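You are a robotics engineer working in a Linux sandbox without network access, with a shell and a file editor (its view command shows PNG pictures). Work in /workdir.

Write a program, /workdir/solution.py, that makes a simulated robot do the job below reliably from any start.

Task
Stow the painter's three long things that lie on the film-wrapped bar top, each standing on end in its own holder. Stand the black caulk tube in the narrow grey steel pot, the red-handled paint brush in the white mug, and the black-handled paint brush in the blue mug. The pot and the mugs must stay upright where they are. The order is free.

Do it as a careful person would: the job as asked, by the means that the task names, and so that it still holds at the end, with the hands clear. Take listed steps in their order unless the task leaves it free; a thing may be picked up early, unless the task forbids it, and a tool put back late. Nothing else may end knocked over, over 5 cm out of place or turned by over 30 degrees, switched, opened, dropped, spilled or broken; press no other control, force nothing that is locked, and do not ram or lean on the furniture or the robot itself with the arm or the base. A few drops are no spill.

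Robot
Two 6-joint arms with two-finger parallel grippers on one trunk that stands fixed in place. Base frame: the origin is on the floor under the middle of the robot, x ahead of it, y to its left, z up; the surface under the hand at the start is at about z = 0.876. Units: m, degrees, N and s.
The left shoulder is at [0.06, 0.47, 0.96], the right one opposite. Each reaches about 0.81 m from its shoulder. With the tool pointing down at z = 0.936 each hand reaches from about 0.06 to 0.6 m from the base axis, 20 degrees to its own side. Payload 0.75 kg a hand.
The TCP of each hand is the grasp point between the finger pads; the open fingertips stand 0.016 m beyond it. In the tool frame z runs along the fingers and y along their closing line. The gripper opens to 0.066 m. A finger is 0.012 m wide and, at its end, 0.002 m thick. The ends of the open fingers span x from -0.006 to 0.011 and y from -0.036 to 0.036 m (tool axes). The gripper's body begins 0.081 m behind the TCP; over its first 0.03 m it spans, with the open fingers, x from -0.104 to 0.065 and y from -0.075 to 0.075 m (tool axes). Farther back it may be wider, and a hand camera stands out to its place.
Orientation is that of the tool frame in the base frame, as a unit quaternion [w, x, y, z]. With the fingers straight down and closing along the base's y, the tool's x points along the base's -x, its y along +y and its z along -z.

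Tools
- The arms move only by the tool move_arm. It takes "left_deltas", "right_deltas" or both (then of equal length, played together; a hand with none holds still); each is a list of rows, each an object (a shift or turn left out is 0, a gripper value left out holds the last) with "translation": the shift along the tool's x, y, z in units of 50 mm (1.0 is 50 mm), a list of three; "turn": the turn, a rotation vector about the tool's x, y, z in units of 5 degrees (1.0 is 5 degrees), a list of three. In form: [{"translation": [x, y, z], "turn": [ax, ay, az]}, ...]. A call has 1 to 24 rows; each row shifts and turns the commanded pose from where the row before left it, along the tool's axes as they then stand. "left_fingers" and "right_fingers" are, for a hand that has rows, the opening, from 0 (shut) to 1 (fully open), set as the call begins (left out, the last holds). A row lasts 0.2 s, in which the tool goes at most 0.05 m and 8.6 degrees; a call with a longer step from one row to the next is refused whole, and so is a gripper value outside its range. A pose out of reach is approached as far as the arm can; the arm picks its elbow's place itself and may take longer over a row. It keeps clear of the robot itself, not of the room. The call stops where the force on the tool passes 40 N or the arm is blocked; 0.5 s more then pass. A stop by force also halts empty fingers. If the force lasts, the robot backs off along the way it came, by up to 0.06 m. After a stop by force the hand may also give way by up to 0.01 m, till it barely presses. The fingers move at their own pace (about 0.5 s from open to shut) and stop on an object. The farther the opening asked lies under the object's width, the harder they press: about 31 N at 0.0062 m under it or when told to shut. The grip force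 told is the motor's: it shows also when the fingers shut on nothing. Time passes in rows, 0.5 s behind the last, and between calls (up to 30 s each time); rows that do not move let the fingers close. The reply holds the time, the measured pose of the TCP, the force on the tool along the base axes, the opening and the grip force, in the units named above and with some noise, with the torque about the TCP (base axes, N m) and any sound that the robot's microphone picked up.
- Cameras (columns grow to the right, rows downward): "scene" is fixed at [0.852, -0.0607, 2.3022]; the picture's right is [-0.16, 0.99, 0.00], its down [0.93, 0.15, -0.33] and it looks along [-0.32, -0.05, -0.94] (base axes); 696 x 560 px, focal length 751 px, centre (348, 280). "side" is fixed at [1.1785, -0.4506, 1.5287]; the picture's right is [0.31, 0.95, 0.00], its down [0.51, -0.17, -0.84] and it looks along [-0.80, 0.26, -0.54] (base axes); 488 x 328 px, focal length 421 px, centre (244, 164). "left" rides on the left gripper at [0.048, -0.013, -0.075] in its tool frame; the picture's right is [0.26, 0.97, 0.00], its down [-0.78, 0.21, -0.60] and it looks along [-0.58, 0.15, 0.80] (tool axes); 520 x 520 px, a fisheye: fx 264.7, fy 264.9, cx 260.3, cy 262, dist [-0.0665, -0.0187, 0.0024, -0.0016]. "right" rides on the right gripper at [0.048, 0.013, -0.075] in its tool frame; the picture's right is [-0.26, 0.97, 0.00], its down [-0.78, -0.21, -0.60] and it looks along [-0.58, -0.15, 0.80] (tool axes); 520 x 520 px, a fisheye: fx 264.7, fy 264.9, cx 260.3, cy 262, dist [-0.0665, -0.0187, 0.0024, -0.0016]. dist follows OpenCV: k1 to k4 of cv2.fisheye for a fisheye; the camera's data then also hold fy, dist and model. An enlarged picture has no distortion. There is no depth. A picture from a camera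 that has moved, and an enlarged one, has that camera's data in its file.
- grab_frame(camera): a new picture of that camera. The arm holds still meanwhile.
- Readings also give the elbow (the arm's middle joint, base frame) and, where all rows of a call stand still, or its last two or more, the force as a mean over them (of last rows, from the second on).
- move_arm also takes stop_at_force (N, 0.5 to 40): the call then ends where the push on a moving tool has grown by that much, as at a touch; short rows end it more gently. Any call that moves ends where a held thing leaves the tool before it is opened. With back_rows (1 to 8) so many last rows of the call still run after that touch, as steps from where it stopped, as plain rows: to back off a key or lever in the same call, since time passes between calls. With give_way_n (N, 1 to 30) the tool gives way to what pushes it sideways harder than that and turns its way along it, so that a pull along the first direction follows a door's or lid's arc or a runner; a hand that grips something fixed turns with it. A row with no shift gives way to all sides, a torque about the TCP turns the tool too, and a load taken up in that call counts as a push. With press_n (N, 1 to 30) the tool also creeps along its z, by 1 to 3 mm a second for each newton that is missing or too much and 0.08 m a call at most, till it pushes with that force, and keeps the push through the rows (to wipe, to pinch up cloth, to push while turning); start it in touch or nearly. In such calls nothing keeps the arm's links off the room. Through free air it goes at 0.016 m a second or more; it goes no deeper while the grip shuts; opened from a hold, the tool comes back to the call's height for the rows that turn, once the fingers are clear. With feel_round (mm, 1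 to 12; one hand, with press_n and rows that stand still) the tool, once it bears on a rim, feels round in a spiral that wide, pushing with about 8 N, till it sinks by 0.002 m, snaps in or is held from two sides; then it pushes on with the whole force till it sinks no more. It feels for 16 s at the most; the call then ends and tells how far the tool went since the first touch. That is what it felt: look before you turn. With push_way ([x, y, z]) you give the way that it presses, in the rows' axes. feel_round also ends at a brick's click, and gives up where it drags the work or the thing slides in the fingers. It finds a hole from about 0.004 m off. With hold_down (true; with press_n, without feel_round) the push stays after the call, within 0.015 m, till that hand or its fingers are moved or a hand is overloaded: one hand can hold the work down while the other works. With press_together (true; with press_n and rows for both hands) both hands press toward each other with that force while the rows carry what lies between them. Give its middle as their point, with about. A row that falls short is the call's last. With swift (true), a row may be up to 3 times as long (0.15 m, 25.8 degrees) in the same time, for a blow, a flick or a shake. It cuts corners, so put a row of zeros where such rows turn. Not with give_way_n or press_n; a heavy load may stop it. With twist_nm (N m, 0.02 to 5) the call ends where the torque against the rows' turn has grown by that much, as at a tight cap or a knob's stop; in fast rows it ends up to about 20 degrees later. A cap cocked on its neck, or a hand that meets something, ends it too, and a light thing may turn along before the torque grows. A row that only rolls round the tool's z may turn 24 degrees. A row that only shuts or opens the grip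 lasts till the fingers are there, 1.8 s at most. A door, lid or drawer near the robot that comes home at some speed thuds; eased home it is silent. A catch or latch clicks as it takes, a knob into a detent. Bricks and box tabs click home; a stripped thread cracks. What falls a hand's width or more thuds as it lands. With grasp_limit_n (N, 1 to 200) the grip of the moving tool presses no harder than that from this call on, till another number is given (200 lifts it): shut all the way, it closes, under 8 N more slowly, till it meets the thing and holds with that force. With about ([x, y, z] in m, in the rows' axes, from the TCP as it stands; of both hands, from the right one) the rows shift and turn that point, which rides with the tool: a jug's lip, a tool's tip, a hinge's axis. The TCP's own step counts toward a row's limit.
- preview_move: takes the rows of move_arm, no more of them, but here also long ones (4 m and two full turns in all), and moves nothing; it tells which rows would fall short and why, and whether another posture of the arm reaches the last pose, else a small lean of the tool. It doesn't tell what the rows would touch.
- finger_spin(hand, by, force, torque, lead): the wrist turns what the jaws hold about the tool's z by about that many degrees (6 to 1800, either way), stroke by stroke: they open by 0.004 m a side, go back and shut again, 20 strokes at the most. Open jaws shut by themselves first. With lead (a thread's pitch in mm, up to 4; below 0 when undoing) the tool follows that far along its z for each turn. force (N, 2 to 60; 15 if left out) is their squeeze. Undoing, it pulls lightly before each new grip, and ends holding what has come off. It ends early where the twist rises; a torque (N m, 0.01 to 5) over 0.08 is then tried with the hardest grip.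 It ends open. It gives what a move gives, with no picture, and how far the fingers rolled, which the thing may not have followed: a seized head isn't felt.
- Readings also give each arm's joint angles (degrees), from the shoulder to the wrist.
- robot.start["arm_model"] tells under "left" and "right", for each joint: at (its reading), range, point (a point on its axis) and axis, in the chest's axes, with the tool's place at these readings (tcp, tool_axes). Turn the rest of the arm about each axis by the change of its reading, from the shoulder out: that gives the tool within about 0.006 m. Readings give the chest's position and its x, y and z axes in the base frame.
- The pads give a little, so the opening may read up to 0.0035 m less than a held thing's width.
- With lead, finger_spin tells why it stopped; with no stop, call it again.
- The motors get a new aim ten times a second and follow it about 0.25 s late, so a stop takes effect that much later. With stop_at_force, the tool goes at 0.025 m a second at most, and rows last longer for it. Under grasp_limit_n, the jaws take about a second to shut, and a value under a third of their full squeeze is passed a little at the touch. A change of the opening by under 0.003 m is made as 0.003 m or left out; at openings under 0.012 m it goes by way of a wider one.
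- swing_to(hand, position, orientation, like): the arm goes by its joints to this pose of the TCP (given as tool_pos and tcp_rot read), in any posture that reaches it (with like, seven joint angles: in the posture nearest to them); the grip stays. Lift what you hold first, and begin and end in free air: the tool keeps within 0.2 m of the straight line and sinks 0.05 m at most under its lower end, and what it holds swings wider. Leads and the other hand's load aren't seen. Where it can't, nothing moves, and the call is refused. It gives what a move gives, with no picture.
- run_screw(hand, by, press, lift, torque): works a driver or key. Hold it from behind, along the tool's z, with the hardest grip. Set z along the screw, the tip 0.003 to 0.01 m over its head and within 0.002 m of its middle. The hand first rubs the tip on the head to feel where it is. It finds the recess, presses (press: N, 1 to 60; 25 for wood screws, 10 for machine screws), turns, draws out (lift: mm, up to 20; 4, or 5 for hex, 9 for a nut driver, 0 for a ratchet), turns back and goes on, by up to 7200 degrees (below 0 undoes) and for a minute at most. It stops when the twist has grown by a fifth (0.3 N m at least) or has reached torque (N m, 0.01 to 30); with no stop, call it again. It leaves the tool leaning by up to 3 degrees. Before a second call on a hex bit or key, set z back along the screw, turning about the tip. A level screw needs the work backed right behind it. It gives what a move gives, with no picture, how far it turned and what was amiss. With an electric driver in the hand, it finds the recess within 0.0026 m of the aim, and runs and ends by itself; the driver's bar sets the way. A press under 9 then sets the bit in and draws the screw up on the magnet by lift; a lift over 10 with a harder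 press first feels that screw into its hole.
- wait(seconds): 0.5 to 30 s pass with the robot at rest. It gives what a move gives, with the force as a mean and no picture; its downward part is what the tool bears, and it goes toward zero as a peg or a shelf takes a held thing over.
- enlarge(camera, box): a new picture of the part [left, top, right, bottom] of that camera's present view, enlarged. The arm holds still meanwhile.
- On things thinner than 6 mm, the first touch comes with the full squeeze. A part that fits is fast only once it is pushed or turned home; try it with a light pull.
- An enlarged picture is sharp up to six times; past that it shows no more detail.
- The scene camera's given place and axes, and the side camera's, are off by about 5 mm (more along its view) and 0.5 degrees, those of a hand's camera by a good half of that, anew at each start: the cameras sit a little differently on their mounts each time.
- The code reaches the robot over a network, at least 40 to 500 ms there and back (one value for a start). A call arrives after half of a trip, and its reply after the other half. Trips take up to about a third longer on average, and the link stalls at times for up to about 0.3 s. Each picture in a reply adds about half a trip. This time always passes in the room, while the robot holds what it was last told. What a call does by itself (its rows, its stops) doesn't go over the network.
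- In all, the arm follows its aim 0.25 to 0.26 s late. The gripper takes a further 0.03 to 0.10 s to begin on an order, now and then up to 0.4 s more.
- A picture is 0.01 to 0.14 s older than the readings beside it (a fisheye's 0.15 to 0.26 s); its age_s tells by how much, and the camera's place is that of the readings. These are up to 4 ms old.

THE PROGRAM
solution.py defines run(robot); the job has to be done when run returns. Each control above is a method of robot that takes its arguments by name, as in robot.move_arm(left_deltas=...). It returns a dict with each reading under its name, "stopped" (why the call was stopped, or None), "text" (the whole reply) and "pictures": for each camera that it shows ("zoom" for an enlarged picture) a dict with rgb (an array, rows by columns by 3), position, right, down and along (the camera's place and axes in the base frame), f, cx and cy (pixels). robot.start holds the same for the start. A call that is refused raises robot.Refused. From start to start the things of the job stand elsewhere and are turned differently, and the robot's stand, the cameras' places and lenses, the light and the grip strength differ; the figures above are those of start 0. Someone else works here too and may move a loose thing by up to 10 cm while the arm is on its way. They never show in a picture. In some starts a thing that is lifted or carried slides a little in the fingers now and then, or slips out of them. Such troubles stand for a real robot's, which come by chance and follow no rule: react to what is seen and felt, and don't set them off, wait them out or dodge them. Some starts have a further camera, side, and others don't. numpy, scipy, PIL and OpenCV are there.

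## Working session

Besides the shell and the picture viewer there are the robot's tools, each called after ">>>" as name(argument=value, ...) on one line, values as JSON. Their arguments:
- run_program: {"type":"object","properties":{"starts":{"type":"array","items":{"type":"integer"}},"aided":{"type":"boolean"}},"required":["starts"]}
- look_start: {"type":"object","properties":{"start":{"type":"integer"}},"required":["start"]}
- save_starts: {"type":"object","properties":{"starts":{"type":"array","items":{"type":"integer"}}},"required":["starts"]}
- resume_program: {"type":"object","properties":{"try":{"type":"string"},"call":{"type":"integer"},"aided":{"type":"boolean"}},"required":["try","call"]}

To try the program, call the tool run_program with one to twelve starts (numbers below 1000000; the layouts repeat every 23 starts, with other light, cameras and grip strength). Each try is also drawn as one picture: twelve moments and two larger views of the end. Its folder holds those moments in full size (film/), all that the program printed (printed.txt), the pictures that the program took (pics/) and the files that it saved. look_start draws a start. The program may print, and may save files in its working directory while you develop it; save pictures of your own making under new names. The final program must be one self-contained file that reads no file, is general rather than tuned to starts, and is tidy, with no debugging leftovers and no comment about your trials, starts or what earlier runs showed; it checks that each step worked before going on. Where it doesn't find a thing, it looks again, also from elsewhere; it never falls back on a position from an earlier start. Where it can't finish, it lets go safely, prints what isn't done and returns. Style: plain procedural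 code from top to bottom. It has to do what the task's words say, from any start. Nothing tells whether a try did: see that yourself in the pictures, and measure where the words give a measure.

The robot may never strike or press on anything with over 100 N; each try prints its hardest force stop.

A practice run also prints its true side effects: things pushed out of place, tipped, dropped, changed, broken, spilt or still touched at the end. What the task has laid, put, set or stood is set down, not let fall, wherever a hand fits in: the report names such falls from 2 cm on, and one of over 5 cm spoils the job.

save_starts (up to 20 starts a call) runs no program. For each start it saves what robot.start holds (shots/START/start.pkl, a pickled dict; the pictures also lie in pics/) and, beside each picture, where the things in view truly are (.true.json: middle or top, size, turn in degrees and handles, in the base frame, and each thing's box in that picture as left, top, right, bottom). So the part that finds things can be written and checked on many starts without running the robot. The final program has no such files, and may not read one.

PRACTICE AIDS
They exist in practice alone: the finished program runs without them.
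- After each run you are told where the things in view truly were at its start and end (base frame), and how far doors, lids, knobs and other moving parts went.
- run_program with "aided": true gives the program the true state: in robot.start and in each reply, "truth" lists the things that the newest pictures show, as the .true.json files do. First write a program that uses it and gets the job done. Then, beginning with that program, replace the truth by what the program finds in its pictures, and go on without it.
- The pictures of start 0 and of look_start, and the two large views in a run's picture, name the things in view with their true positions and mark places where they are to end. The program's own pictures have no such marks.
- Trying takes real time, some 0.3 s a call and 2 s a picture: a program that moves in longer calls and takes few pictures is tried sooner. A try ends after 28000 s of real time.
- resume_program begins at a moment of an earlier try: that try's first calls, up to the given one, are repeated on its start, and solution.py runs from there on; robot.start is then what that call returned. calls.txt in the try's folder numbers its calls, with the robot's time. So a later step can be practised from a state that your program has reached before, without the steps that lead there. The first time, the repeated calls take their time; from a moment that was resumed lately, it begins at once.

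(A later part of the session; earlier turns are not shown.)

View /workdir/runs/030_start116/film.png

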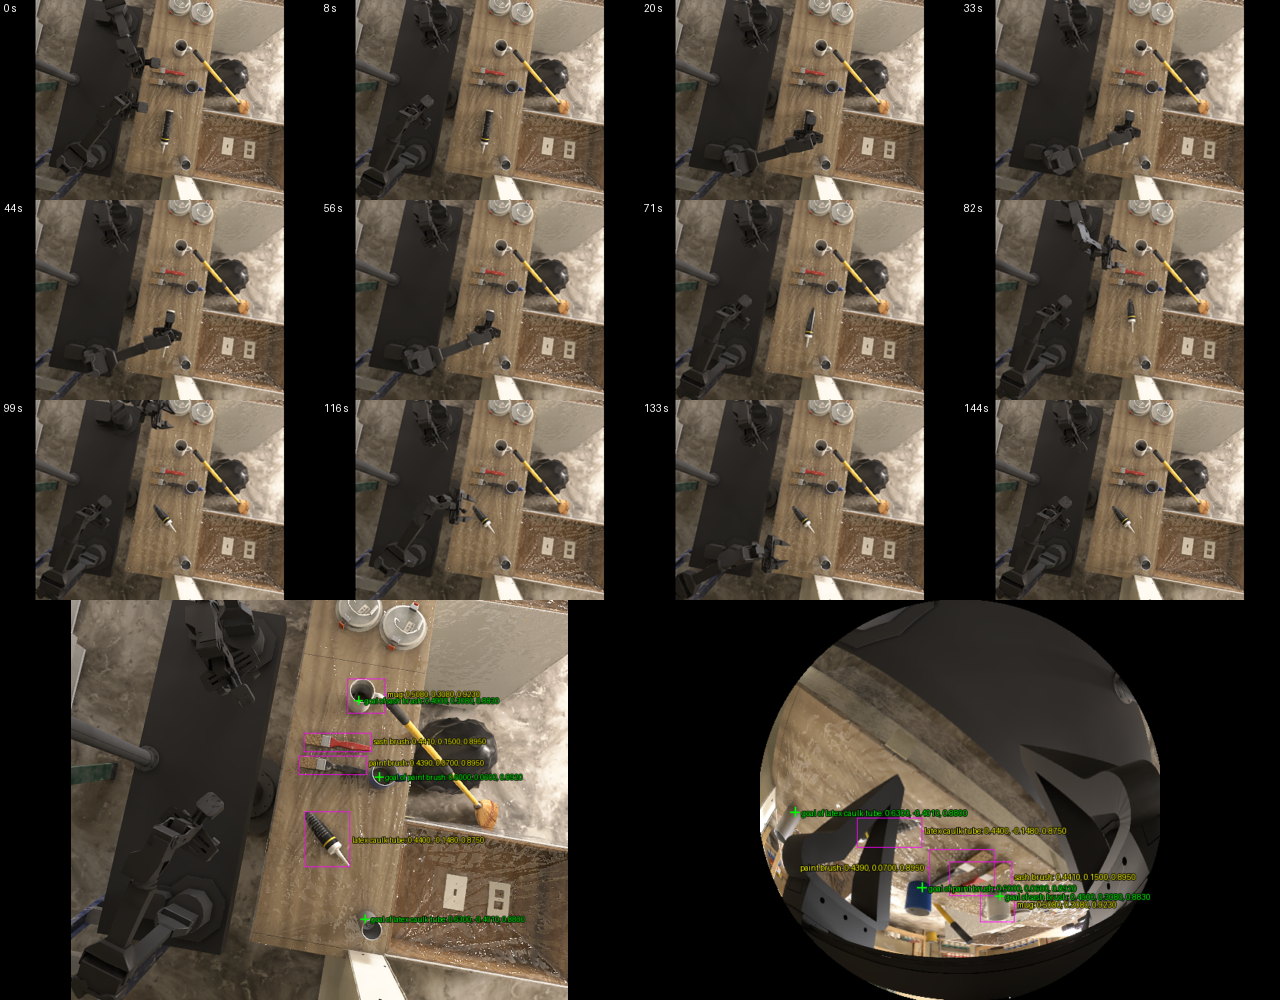

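```bash
cd /workdir/work; wc main.py; sed -n 1,420p main.py
```

```text
 1379  9845 71009 main.py
"""Stand the caulk tube and the two paint brushes on end in their holders.

The scene camera finds things and holders. A thing is gripped across its middle with the hand's
camera on the side of its upper end, so that, once it is upright, that camera looks down along
it into the holder. Gripping and inserting are steered by that camera.

Poses are 4 x 4 matrices. A thing's own frame has its origin at the end it will stand on, z along
its length, y across its width and x through its thickness. Lengths are in metres.
"""
import itertools
from types import SimpleNamespace

import cv2
import numpy as np
from scipy.spatial.transform import Rotation

EX, EY, EZ = np.eye(3)
CIRCLE = np.array([[np.cos(a), np.sin(a), 0] for a in np.radians(np.arange(0, 360, 22.5))])
inv = np.linalg.inv

# ---------------------------------------------------------------- the job

TOP = 0.876
KINDS = ('blue', 'white', 'pot', 'tube', 'red', 'black')
HOME = {'tube': 'pot', 'black': 'blue', 'red': 'white'}
NAME = {'tube': 'caulk tube', 'black': 'black-handled brush', 'red': 'red-handled brush',
        'pot': 'steel pot', 'blue': 'blue mug', 'white': 'white mug'}
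LENGTH = {'tube': 0.280, 'black': 0.222, 'red': 0.222, 'pot': 0.100, 'blue': 0.095, 'white': 0.095, 'broom': 0.45}
RADIUS = {'tube': 0.0235, 'black': 0.019, 'red': 0.019, 'pot': 0.030, 'blue': 0.039, 'white': 0.039, 'broom': 0.014}
BORE = {'pot': 0.0273, 'blue': 0.0355, 'white': 0.0355}
FLOOR = {'pot': 0.004, 'blue': 0.007, 'white': 0.007}
# Where along a thing the fingers go (the tube's point of balance, a brush's ferrule), and how far beyond
# the TCP its axis then lies.
GRIP_AT = {'tube': 0.118, 'black': 0.149, 'red': 0.149}
GRIP_DEPTH = {'tube': 0.001, 'black': 0.012, 'red': 0.012}
# From this depth on the fingertips have too little hold on the tube to carry it.
SHALLOW = 0.013
# Where the fingers may go instead, just to move it out of a tight spot.
SPARE_AT = {'tube': (0.118, 0.07, 0.165), 'black': (0.149, 0.061, 0.19), 'red': (0.149, 0.061, 0.19)}
# The point on its axis by which a thing is placed: grip point, rim, or lower end of the broom's grip.
KEY = {**GRIP_AT, **{holder: LENGTH[holder] for holder in BORE}, 'broom': 0.1}
# The middle of the tube's yellow ring, and the end of its barrel.
RING, SHOULDER = 0.183, 0.215
# Each body as cylinders along its z axis: from, to, radius, offset along x.
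BRUSH = ((0, 0.125, 0.012, 0), (0.125, 0.222, 0.02, 0))
MUG = ((0, 0.095, 0.039, 0), (0.015, 0.085, 0.024, 0.052))
BODY = {'tube': ((0, SHOULDER, 0.024, 0), (SHOULDER, 0.28, 0.007, 0)), 'black': BRUSH, 'red': BRUSH,
        'pot': ((0, 0.1, 0.03, 0),), 'blue': MUG, 'white': MUG, 'broom': ((-0.01, 0.5, 0.025, 0),)}
# The corners of a brush's parts: half thickness, half width, place along it.
HANDLE = np.array([[0.004, 0.0065, 0], [0.0055, 0.0115, 0.061], [0.0055, 0.0083, 0.109], [0.006, 0.018, 0.135]])
FERRULE = np.array([[0.007, 0.0187, 0.138], [0.007, 0.0187, 0.164]])
BRISTLES = np.array([[0.006, 0.018, 0.168], [0.005, 0.019, 0.22]])

# ---------------------------------------------------------------- the robot

SIDE = {'left': -1, 'right': 1}
UPPER_ARM, FOREARM, WRIST, ELBOW_OFFSET = 0.3059, 0.300, 0.1997, np.radians(11.31)
# Joint ranges used; the wrist stays bent one way, clear of its singular straight posture.
LOW = np.radians([-100, -50, 22, -173, 14, -173])
HIGH = np.radians([100, 69, 165, 173, 125, 173])
# Balls (x, y, z, radius in the tool frame) that cover half of the open hand.
HALF_HAND = np.array([[0.002, 0.036, 0.008, 0.008], [0.004, 0.042, -0.02, 0.014], [0.008, 0.047, -0.052, 0.024],
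                      [0, 0.055, -0.093, 0.03], [0, 0.02, -0.093, 0.033], [0.053, 0.013, -0.083, 0.013]])
HAND = np.vstack([HALF_HAND, HALF_HAND * [1, -1, 1, 1],
                  [[-0.078, 0, -0.107, 0.034], [0, 0, -0.14, 0.035], [0, 0, -0.2, 0.042]]])
# Corners of a finger (y from its pad) and of the rail, which hide part of the hand camera's view.
FINGER = np.array([[-0.004, 0, 0.017], [0.008, 0, 0.017], [0.008, 0.004, 0.017], [-0.016, 0, -0.075],
                   [0.024, 0, -0.055], [0.032, 0.015, -0.05], [0.032, 0.025, -0.055], [-0.016, 0.03, -0.075]])
RAIL = np.array(list(itertools.product((-0.03, 0.01), (-0.08, 0.08), (-0.074, -0.085))))

# Tilts of the grip (degrees), height of the first look at a thing, height of its foot over the rim
# before it goes in, and how far the hand draws back after letting go.
TILTS, LOOK, HOVER, BACK_OFF = (-5, 5, 15, 25), 0.11, 0.04, 0.11
# On the way in: the foot's height over the rim at each look, and how closely it keeps to the middle till then.
STAGES = {'tube': ((0.03, 0.002), (0.012, 0.0012), (-0.015, 0.0012), (-0.05, 0.002)),
          'black': ((0.02, 0.004), (-0.03, 0.004)), 'red': ((0.02, 0.004), (-0.03, 0.004))}
# The upward force that is more than the joints' friction accounts for.
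TOUCH = 12
# The cost of a grip that cannot take a thing to its holder.
DETOUR = 50
# How often a thing is picked up at the most, how often it is offered to its holder each time, and all steps together.
PICKS, STANDS, STEPS = 9, 6, 60
STILL = {'translation': [0, 0, 0]}


class Setback(Exception):
    """A step did not work out."""


# ---------------------------------------------------------------- poses

def unit(v):
    return v / np.maximum(np.linalg.norm(v, axis=-1, keepdims=True), 1e-12)


def frame(axes=np.eye(3), origin=(0, 0, 0)):
    T = np.zeros(np.broadcast_shapes(np.shape(axes)[:-2], np.shape(origin)[:-1]) + (4, 4))
    T[..., :3, :3], T[..., :3, 3], T[..., 3, 3] = axes, origin, 1
    return T


def shift(vector):
    return frame(origin=vector)


def turn(vector, about=np.zeros(3)):
    R = Rotation.from_rotvec(vector).as_matrix()
    return frame(R, about - R @ about)


def place(T, points):
    return points @ T[:3, :3].T + T[:3, 3]


def spin(axis, angles):
    """Rotation matrices about one axis, for an array of angles."""
    K, angles = np.cross(np.eye(3), axis), np.asarray(angles)[..., None, None]
    return np.eye(3) + np.sin(angles) * K + (1 - np.cos(angles)) * (K @ K)


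def difference(a, b):
    """The shift and the rotation vector from pose a to pose b, in the axes of a."""
    step = inv(a) @ b
    return step[:3, 3], Rotation.from_matrix(step[:3, :3]).as_rotvec()


def turn_between(a, b):
    """The rotation vector that takes direction a to direction b."""
    axis = np.cross(a, b)
    return unit(axis) * np.arctan2(np.linalg.norm(axis), a @ b)


def key_point(kind, pose):
    return place(pose, KEY[kind] * EZ)


def level(kind, standing):
    """The height of the key point of a thing that stands or lies on the crumpled film."""
    return TOP + (0.003 + KEY[kind] if standing else 0.027 if kind == 'tube' else 0.016)


def posed(kind, point, axis, face=EZ):
    """The pose with the key point at point, z along axis and x toward face."""
    y = unit(np.cross(axis, face))
    return frame(np.stack([np.cross(y, axis), y, axis], -1), point - KEY[kind] * axis)


def upright(pose):
    return pose[2, 2] > 0.5


def facing(kind, pose, face):
    """The same thing with x toward face; one that lies is taken to lie level."""
    return posed(kind, key_point(kind, pose), unit(pose[:3, 2] * [1, 1, upright(pose)]), face)


def heading(angle):
    return np.array([np.cos(angle), np.sin(angle), 0])


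# ---------------------------------------------------------------- seeing

# The usual shares of red, green and blue in the gripper and in the bar top.
GRIPPER_TINT, WOOD_TINT = (1.06, 1.015, 0.925), (1.175, 1.015, 0.81)
# The colour step expected across an edge, as weights on (brightness, redness, blueness).
DARK, PALE, GREY, RED = (-1.6, -1.0, 1.8), (1.0, -1.0, 2.6), (0, -2.0, 4.5), (0, 2.2, 0)
BRIGHTER, DARKER, YELLOWER, LESS_YELLOW = (2.2, 0, 0), (-2.2, 0, 0), (0.6, 0, -1.2), (-0.6, 0, 1.2)
DULL, YELLOW, SHEEN, ANY = (-1.0, -1.5, 3.0), (1.5, 0, -1.2), (7, 0, 0), (0, 0, 0)
# Lowest and highest (brightness, redness, blueness) of a colour, and the stretches of each thing that have it.
COLOUR = {'dark': ((0, -1, -0.25), (0.85, 0.2, 0.3)), 'pale': ((0.75, -1, -0.19), (2, 0.15, 0.2)),
          'red': ((0, 0.3, -2), (2, 2, 0)), 'yellow': ((0.5, -1, -2), (2, 0.35, -0.36)),
          'brown': ((0.5, 0, -0.6), (1.7, 0.35, -0.2)), 'blue': ((0, -2, 0.17), (2, 0.1, 3)),
          'grey': ((0, -1, -0.19), (1.3, 0.15, 0.2)), 'lit': ((0.6, -1, -2), (2, 0.35, -0.05)),
          'steel': ((0.25, -1, -0.32), (2, 0.15, 0.2)), 'tan': ((0.15, 0.08, -0.6), (1.7, 0.35, -0.2)),
          'dim': ((0, -2, -2), (0.62, 2, 2)), 'plain': ((0, -1, -0.25), (2, 0.2, 0.3))}
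STRETCHES = {'tube': ((0.02, 0.17, 'plain'), (0.181, 0.185, 'yellow'), (0.19, 0.197, 'dark'), (0.203, 0.213, 'pale')),
             'black': ((0.02, 0.12, 'grey'), (0.14, 0.16, 'pale'), (0.175, 0.215, 'brown')),
             'red': ((0.02, 0.12, 'red'), (0.14, 0.16, 'pale'), (0.175, 0.215, 'brown')),
             'broom': ((0.01, 0.09, 'grey'), (0.11, 0.25, 'lit'))}
# What becomes of a brush's colours once it is upright and turned from the light.
SHADED = {'pale': 'steel', 'brown': 'tan'}
# The likeness from which on a thing counts as found, and the height from which the inside of a holder can be told.
SURE, CLOSE = 0.52, 0.45
# How far from a rough or a close guess edges are sought, round by round.
COARSE, FINE = (0.012, 0.008, 0.005, 0.003, 0.002), (0.003, 0.002, 0.001)


def project(view, points):
    d = points - view['position']
    x, y, z = d @ view['right'], d @ view['down'], d @ view['along']
    if 'dist' in view:
        r = np.maximum(np.hypot(x, y), 1e-9)
        angle = np.minimum(np.arctan2(r, z), 1.4)
        scale = angle * np.polyval(np.append(view['dist'][::-1], 1), angle ** 2) / r
    else:
        scale = 1 / np.maximum(z, 0.005)
    return np.stack([view['cx'] - 0.5 + view['f'] * x * scale,
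                     view['cy'] - 0.5 + view.get('fy', view['f']) * y * scale], -1)


def sample(image, pixels):
    pixels = pixels.astype(np.float32)
    return cv2.remap(image, pixels[..., 0], pixels[..., 1], cv2.INTER_LINEAR)


def prepare(picture, gains=1):
    """Add colour features (brightness relative to the wood) and a map of the usable pixels."""
    rgb = cv2.GaussianBlur(np.minimum(picture['rgb'] * gains, 255).astype(np.float32), (0, 0), 0.7)
    light = rgb.mean(-1)
    red = (rgb[..., 0] - rgb[..., 1]) / (light + 15)
    blue = (rgb[..., 2] - (rgb[..., 0] + rgb[..., 1]) / 2) / (light + 15)
    wood = (blue < -0.15) & (blue > -0.5)
    usual = np.median(light[wood]) if wood.mean() > 0.02 else 120
    clear = np.ones(light.shape, np.float32)
    if 'dist' in picture:
        v, u = np.indices(light.shape)
        clear[np.hypot(u - picture['cx'], v - picture['cy']) > 0.48 * len(light)] = 0
    features = np.dstack([np.minimum(light / usual, 1.8), red, blue]).astype(np.float32)
    return dict(picture, features=features, clear=clear)


def hiding(view, corners, margin=2):
    """The view without the part that a convex body with these corners covers."""
    clear, middle, t = view['clear'].copy(), corners.mean(0), np.linspace(0, 1, 7)[:, None]
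    pairs = np.array(list(itertools.combinations(corners, 2)))
    a, b = pairs[:, :1], pairs[:, 1:]
    fans = np.concatenate([middle + t * (a - middle), a + t * (b - a), b + t * (middle - b)], 1)
    covered = np.zeros(clear.shape, np.uint8)
    for fan in np.rint(np.clip(project(view, fans), -9000, 9000)).astype(np.int32):
        cv2.fillPoly(covered, [fan], 1)
    clear[cv2.dilate(covered, np.ones((2 * margin + 1,) * 2, np.uint8)) > 0] = 0
    return dict(view, clear=clear)


def hiding_thing(view, kind, pose):
    """The view without the part that this thing covers."""
    if kind in ('red', 'black'):
        parts = [(0, 0.125, 0.007, 0.012), (0.125, LENGTH[kind], 0.008, 0.019)]
    else:
        parts = [(0, SHOULDER if kind == 'tube' else LENGTH[kind], RADIUS[kind], RADIUS[kind])]
    for z0, z1, half_x, half_y in parts:
        corners = np.vstack([CIRCLE * [half_x, half_y, 0] + z * EZ for z in (z0, z1)])
        view = hiding(view, place(pose, corners))
    return view


def straight(a, b, outward, step, count):
    t = (np.arange(count)[:, None] + 0.5) / count
    return [(np.array(a) * (1 - t) + np.array(b) * t, unit(np.subtract(b, a)), outward, step)]


def flanks(eye, z0, z1, r0, r1, step, count):
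    """The two outlines of a cone about the z axis."""
    half = np.arccos(min((r0 + r1) / 2 / max(np.hypot(*eye[:2]), 1e-6), 1))
    sides = [heading(np.arctan2(eye[1], eye[0]) + a) for a in (-half, half)]
    return [straight(r0 * n + z0 * EZ, r1 * n + z1 * EZ, n, step, count)[0] for n in sides]


def arc(eye, z, r, near, outward, step, count):
    """The near or far part of a circle about the z axis; outward is (radial, axial)."""
    half = np.arccos(min(r / max(np.hypot(*eye[:2]), 1e-6), 1))
    spread = np.linspace(-0.85, 0.85, count)
    angles = np.arctan2(eye[1], eye[0]) + (spread * half if near else np.pi + spread * (np.pi - half))
    n = np.array([heading(a) for a in angles])
    return [(r * n + z * EZ, np.cross(EZ, n), outward[0] * n + outward[1] * EZ, step)]


def end_on(kind, eye):
    """Whether this is the tube, seen so steeply from its nozzle's end that only its pale shoulder stands out."""
    return kind == 'tube' and eye[2] - SHOULDER > 2 * np.hypot(*eye[:2])


def overhead(kind, eye):
    """Whether the eye is so nearly over a holder that its outer wall is hidden."""
    return np.hypot(*eye[:2]) < RADIUS[kind] + 0.012


def on_floor(kind, eye, points):
    """Which of these points on a holder's floor are seen through its mouth, by an eye near enough to tell."""
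    crossing = points + (eye - points) * (LENGTH[kind] - FLOOR[kind]) / (eye[2] - FLOOR[kind])
    return (np.hypot(*crossing[:, :2].T) < BORE[kind] - 0.003) & (eye[2] < CLOSE)


def front(eye):
    """The way out of that face of a brush, broad or narrow, which the eye sees more of."""
    return np.sign(eye[1]) * EY if abs(eye[1]) > 2.5 * abs(eye[0]) else np.sign(eye[0]) * EX


def brush_edges(kind, eye, standing):
    """Close by, a glossy black handle may look light. An upright brush is seen against a room of any colour."""
    def across(z, half, behind, outward, step, count):
        middle, aside = z * EZ + front(eye) * half * (-1 if behind else 1), np.cross(EZ, front(eye)) * half
        return straight(middle - 0.85 * aside, middle + 0.85 * aside, outward, step, count)

    handle = RED if kind == 'red' else DULL if standing or np.hypot(*eye[:2]) > 0.3 else GREY
    parts = across(0, (0.004, 0.006, 0), eye[2] < 0, -EZ, handle, 3)
    parts += across(0.135, (0.0075, 0.018, 0), False, EZ, RED if kind == 'red' else DARKER, 5)
    parts += across(0.166, (0.008, 0.0187, 0), False, EZ, GREY, 5)
    if standing:
        parts += across(LENGTH[kind], (0.005, 0.019, 0), eye[2] > LENGTH[kind], EZ, ANY, 7)
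    for side in (-1, 1):
        corner = np.array([np.sign(eye[0]) * (-1 if side * eye[1] > 0.015 else 1), side, 1])
        outward = corner * [1, 1, 0]
        for a, b, count in zip(HANDLE * corner, HANDLE[1:] * corner, (6, 5, 3)):
            parts += straight(a, b, outward, handle, count)
        parts += straight(*FERRULE * corner, outward, ANY if standing else PALE, 5)
        if standing:
            parts += straight(*BRISTLES * corner, outward, ANY, 7)
    return parts


def outline(kind, eye, standing):
    """A thing's edges seen from eye, in its own frame: points, tangents, outward ways, colour steps."""
    r, length = RADIUS[kind], LENGTH[kind]
    if kind in BORE:
        wall, bore, beside = PALE if kind == 'white' else GREY, BORE[kind], not overhead(kind, eye)
        parts = arc(eye, length, r, False, (1, 1), wall, 16 if beside or kind == 'pot' else 28)
        # From right above, a mug's rounded lip shows no inner edge.
        if beside or kind == 'pot':
            parts += arc(eye, length, bore, beside, (-1, 0), BRIGHTER, 16)
        if beside:
            parts += arc(eye, 0.002, r, True, (1, -1), wall, 8) + flanks(eye, 0.01, length, r, r, wall, 6)
        if kind == 'pot':
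            parts += arc(eye, length, bore, False, (-1, 0), BRIGHTER, 12)
        floor, step = (bore, SHEEN) if kind == 'pot' else (bore - 0.002, DARKER)
        points, tangents, outward, _ = arc(eye, FLOOR[kind], floor, False, (1, 0), step, 16)[0]
        seen = on_floor(kind, eye, points)
        parts += [(points[seen], tangents[seen], outward[seen], step)]
    elif end_on(kind, eye):
        parts = arc(eye, SHOULDER, r, False, (1, 1), PALE, 18) + arc(eye, 0.2008, r, True, (1, -1), PALE, 12)
    elif kind == 'tube':
        # White lettering may lie along a flank, so against the wood it is the lack of colour that marks it.
        parts = flanks(eye, 0.012, 0.176, r, r, DARK if standing else GREY, 14)
        parts += flanks(eye, 0.225, 0.277, 0.0068, 0.0032, PALE, 3)
        if not standing:
            parts += flanks(eye, 0.188, 0.2, r, r, DARK, 2) + flanks(eye, 0.202, 0.214, r, r, PALE, 3)
        parts += arc(eye, 0.001, r, eye[2] > 0, (1, -1), PALE, 9)
        for z, step in ((0.0098, BRIGHTER), (0.1797, LESS_YELLOW), (0.1862, YELLOWER), (0.2008, DARKER)):
            parts += arc(eye, z, r, True, (0, 1), step, 7)
    elif kind == 'broom':
        parts = flanks(eye, 0.005, 0.095, r, r, DULL, 10) + flanks(eye, 0.11, 0.25, 0.0115, 0.0115, YELLOW, 8)
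        parts += arc(eye, 0, r, eye[2] > 0, (1, -1), DULL, 5) + arc(eye, 0.1, r, True, (0, 1), DARKER, 5)
    else:
        parts = brush_edges(kind, eye, standing)
    return [np.vstack([np.broadcast_to(part[i], part[0].shape) for part in parts]) for i in range(4)]


def drawn(view, kind, pose, mapping):
    """The outline through a mapping to a plane: own points, mapped points, their normals, colour steps."""
    points, tangents, outward, steps = outline(kind, place(inv(pose), view['position']), upright(pose))
    at, ahead, aside = (mapping(place(pose, points + 1e-4 * d)) for d in (0, tangents, outward))
    normals = unit((ahead - at)[:, ::-1] * [1, -1])
    return points, at, normals * np.sign(((aside - at) * normals).sum(-1, keepdims=True)), steps


def trace(view, kind, pose, span):
    """For each usable outline point, the best edge in the picture within span across it."""
    points, at, normals, steps = drawn(view, kind, pose, lambda X: project(view, X))
    scale = view['f'] / np.linalg.norm(place(pose, points) - view['position'], axis=-1)
    pitch = np.maximum(span * scale, 2.0) / 10
    t = np.arange(-10, 11)
    line = at[:, None] + (pitch[:, None] * t)[..., None] * normals[:, None]
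    gap = (np.maximum(1.5, 2 * pitch)[:, None] * normals)[:, None]
    change = sample(view['features'], line - gap) - sample(view['features'], line + gap)
    contrast = np.where(steps.any(-1)[:, None], (change * steps[:, None]).sum(-1), np.abs(change) @ (1.5, 1.5, 2))
    usable = sample(view['clear'], line - gap) * sample(view['clear'], line + gap) > 0.99
    contrast = np.maximum(contrast, 0) * usable
    best = (np.tanh(contrast) * np.exp(-0.5 * (t / 9) ** 2)).argmax(1)
    peak = contrast * (np.abs(t - t[best, None]) <= np.maximum(3, 2 / pitch)[:, None])
    mass = np.maximum(peak - 0.6 * peak.max(1, keepdims=True), 0) + 1e-9
    offset = (mass * t).sum(1) / mass.sum(1) * pitch
    return {'points': points, 'found': at + offset[:, None] * normals, 'normals': normals, 'scale': scale,
            'offset': offset, 'usable': usable[:, 10], 'strength': np.minimum(peak.max(1), 1) * usable[:, 10]}


def has_colour(view, points, colour):
    """For rows of points: 1 where the picture has this colour, 0 where it has not, NaN where it is hidden."""
    pixels = project(view, points)
    values, (low, high) = sample(view['features'], pixels), COLOUR[colour]
    return np.where(sample(view['clear'], pixels) > 0.99, ((values > low) & (values < high)).all(-1), np.nan)


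def colour_share(view, points, colour):
    """The share of the visible points that have this colour, or None if none is visible."""
    hits = has_colour(view, points[None], colour) if len(points) else np.nan
    return np.nanmean(hits) if np.isfinite(hits).any() else None


def edge_match(view, kind, pose):
    """From 0 to 1: how well the picture's edges agree with this thing at this pose."""
    edge = trace(view, kind, pose, 0.002)
    hits = edge['strength'] * np.exp(-0.5 * (edge['offset'] / np.hypot(1.2, 0.0008 * edge['scale'])) ** 2)
    return hits.sum() / max(edge['usable'].sum(), 0.4 * len(hits))


def likeness(view, kind, pose):
    """From 0 to 1: how well the picture's edges and colours agree with this thing at this pose."""
    score, eye = edge_match(view, kind, pose), place(inv(pose), view['position'])
    if kind in BORE:
        score *= np.exp(-(np.hypot(*pose[:2, 2]) / 0.48) ** 2)
        if kind == 'pot':
            grey = colour_share(view, place(pose, 0.016 * CIRCLE + LENGTH[kind] * EZ), 'grey')
            return score * (1 if grey is None else 0.6 + 0.4 * min(grey / 0.7, 1))
        shell = np.array([r * heading(a) + z * EZ for r, z in ((0.039, 0.03), (0.039, 0.07), (0.055, 0.08))
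                          for a in np.radians(np.arange(0, 360, 6))])
        bluish = (colour_share(view, place(pose, shell), 'blue') or 0) > 0.015
        score *= 1 if bluish == (kind == 'blue') or overhead(kind, eye) and eye[2] < CLOSE else 0.6
        floor = np.vstack([0.015 * CIRCLE, 0.028 * CIRCLE]) + FLOOR[kind] * EZ
        dim = colour_share(view, place(pose, floor[on_floor(kind, eye, floor)]), 'dim')
        return score * (1 if dim is None else 0.6 + 0.4 * dim)
    if end_on(kind, eye):
        return score ** 2 * (colour_share(view, place(pose, 0.016 * CIRCLE + SHOULDER * EZ), 'pale') or 0)
    face = front(eye) * (0.007, 0.012, 0) if kind in ('red', 'black') else RADIUS[kind] * unit(eye * [1, 1, 0])
    for z0, z1, colour in STRETCHES[kind]:
        points = np.array([face + z * EZ + aside * np.cross(EZ, unit(face))
                           for z in np.linspace(z0, z1, 8) for aside in (-0.004, 0, 0.004)])
        colour = SHADED.get(colour, colour) if kind != 'tube' and upright(pose) else colour
        # At a grazing angle a glossy surface shows the room instead of its own colour.
        share = colour_share(view, place(pose, points[unit(eye - points) @ unit(face) > 0.35]), colour)
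        score *= 0.85 if share is None else 0.5 + 0.5 * min(share / 0.7, 1)
```

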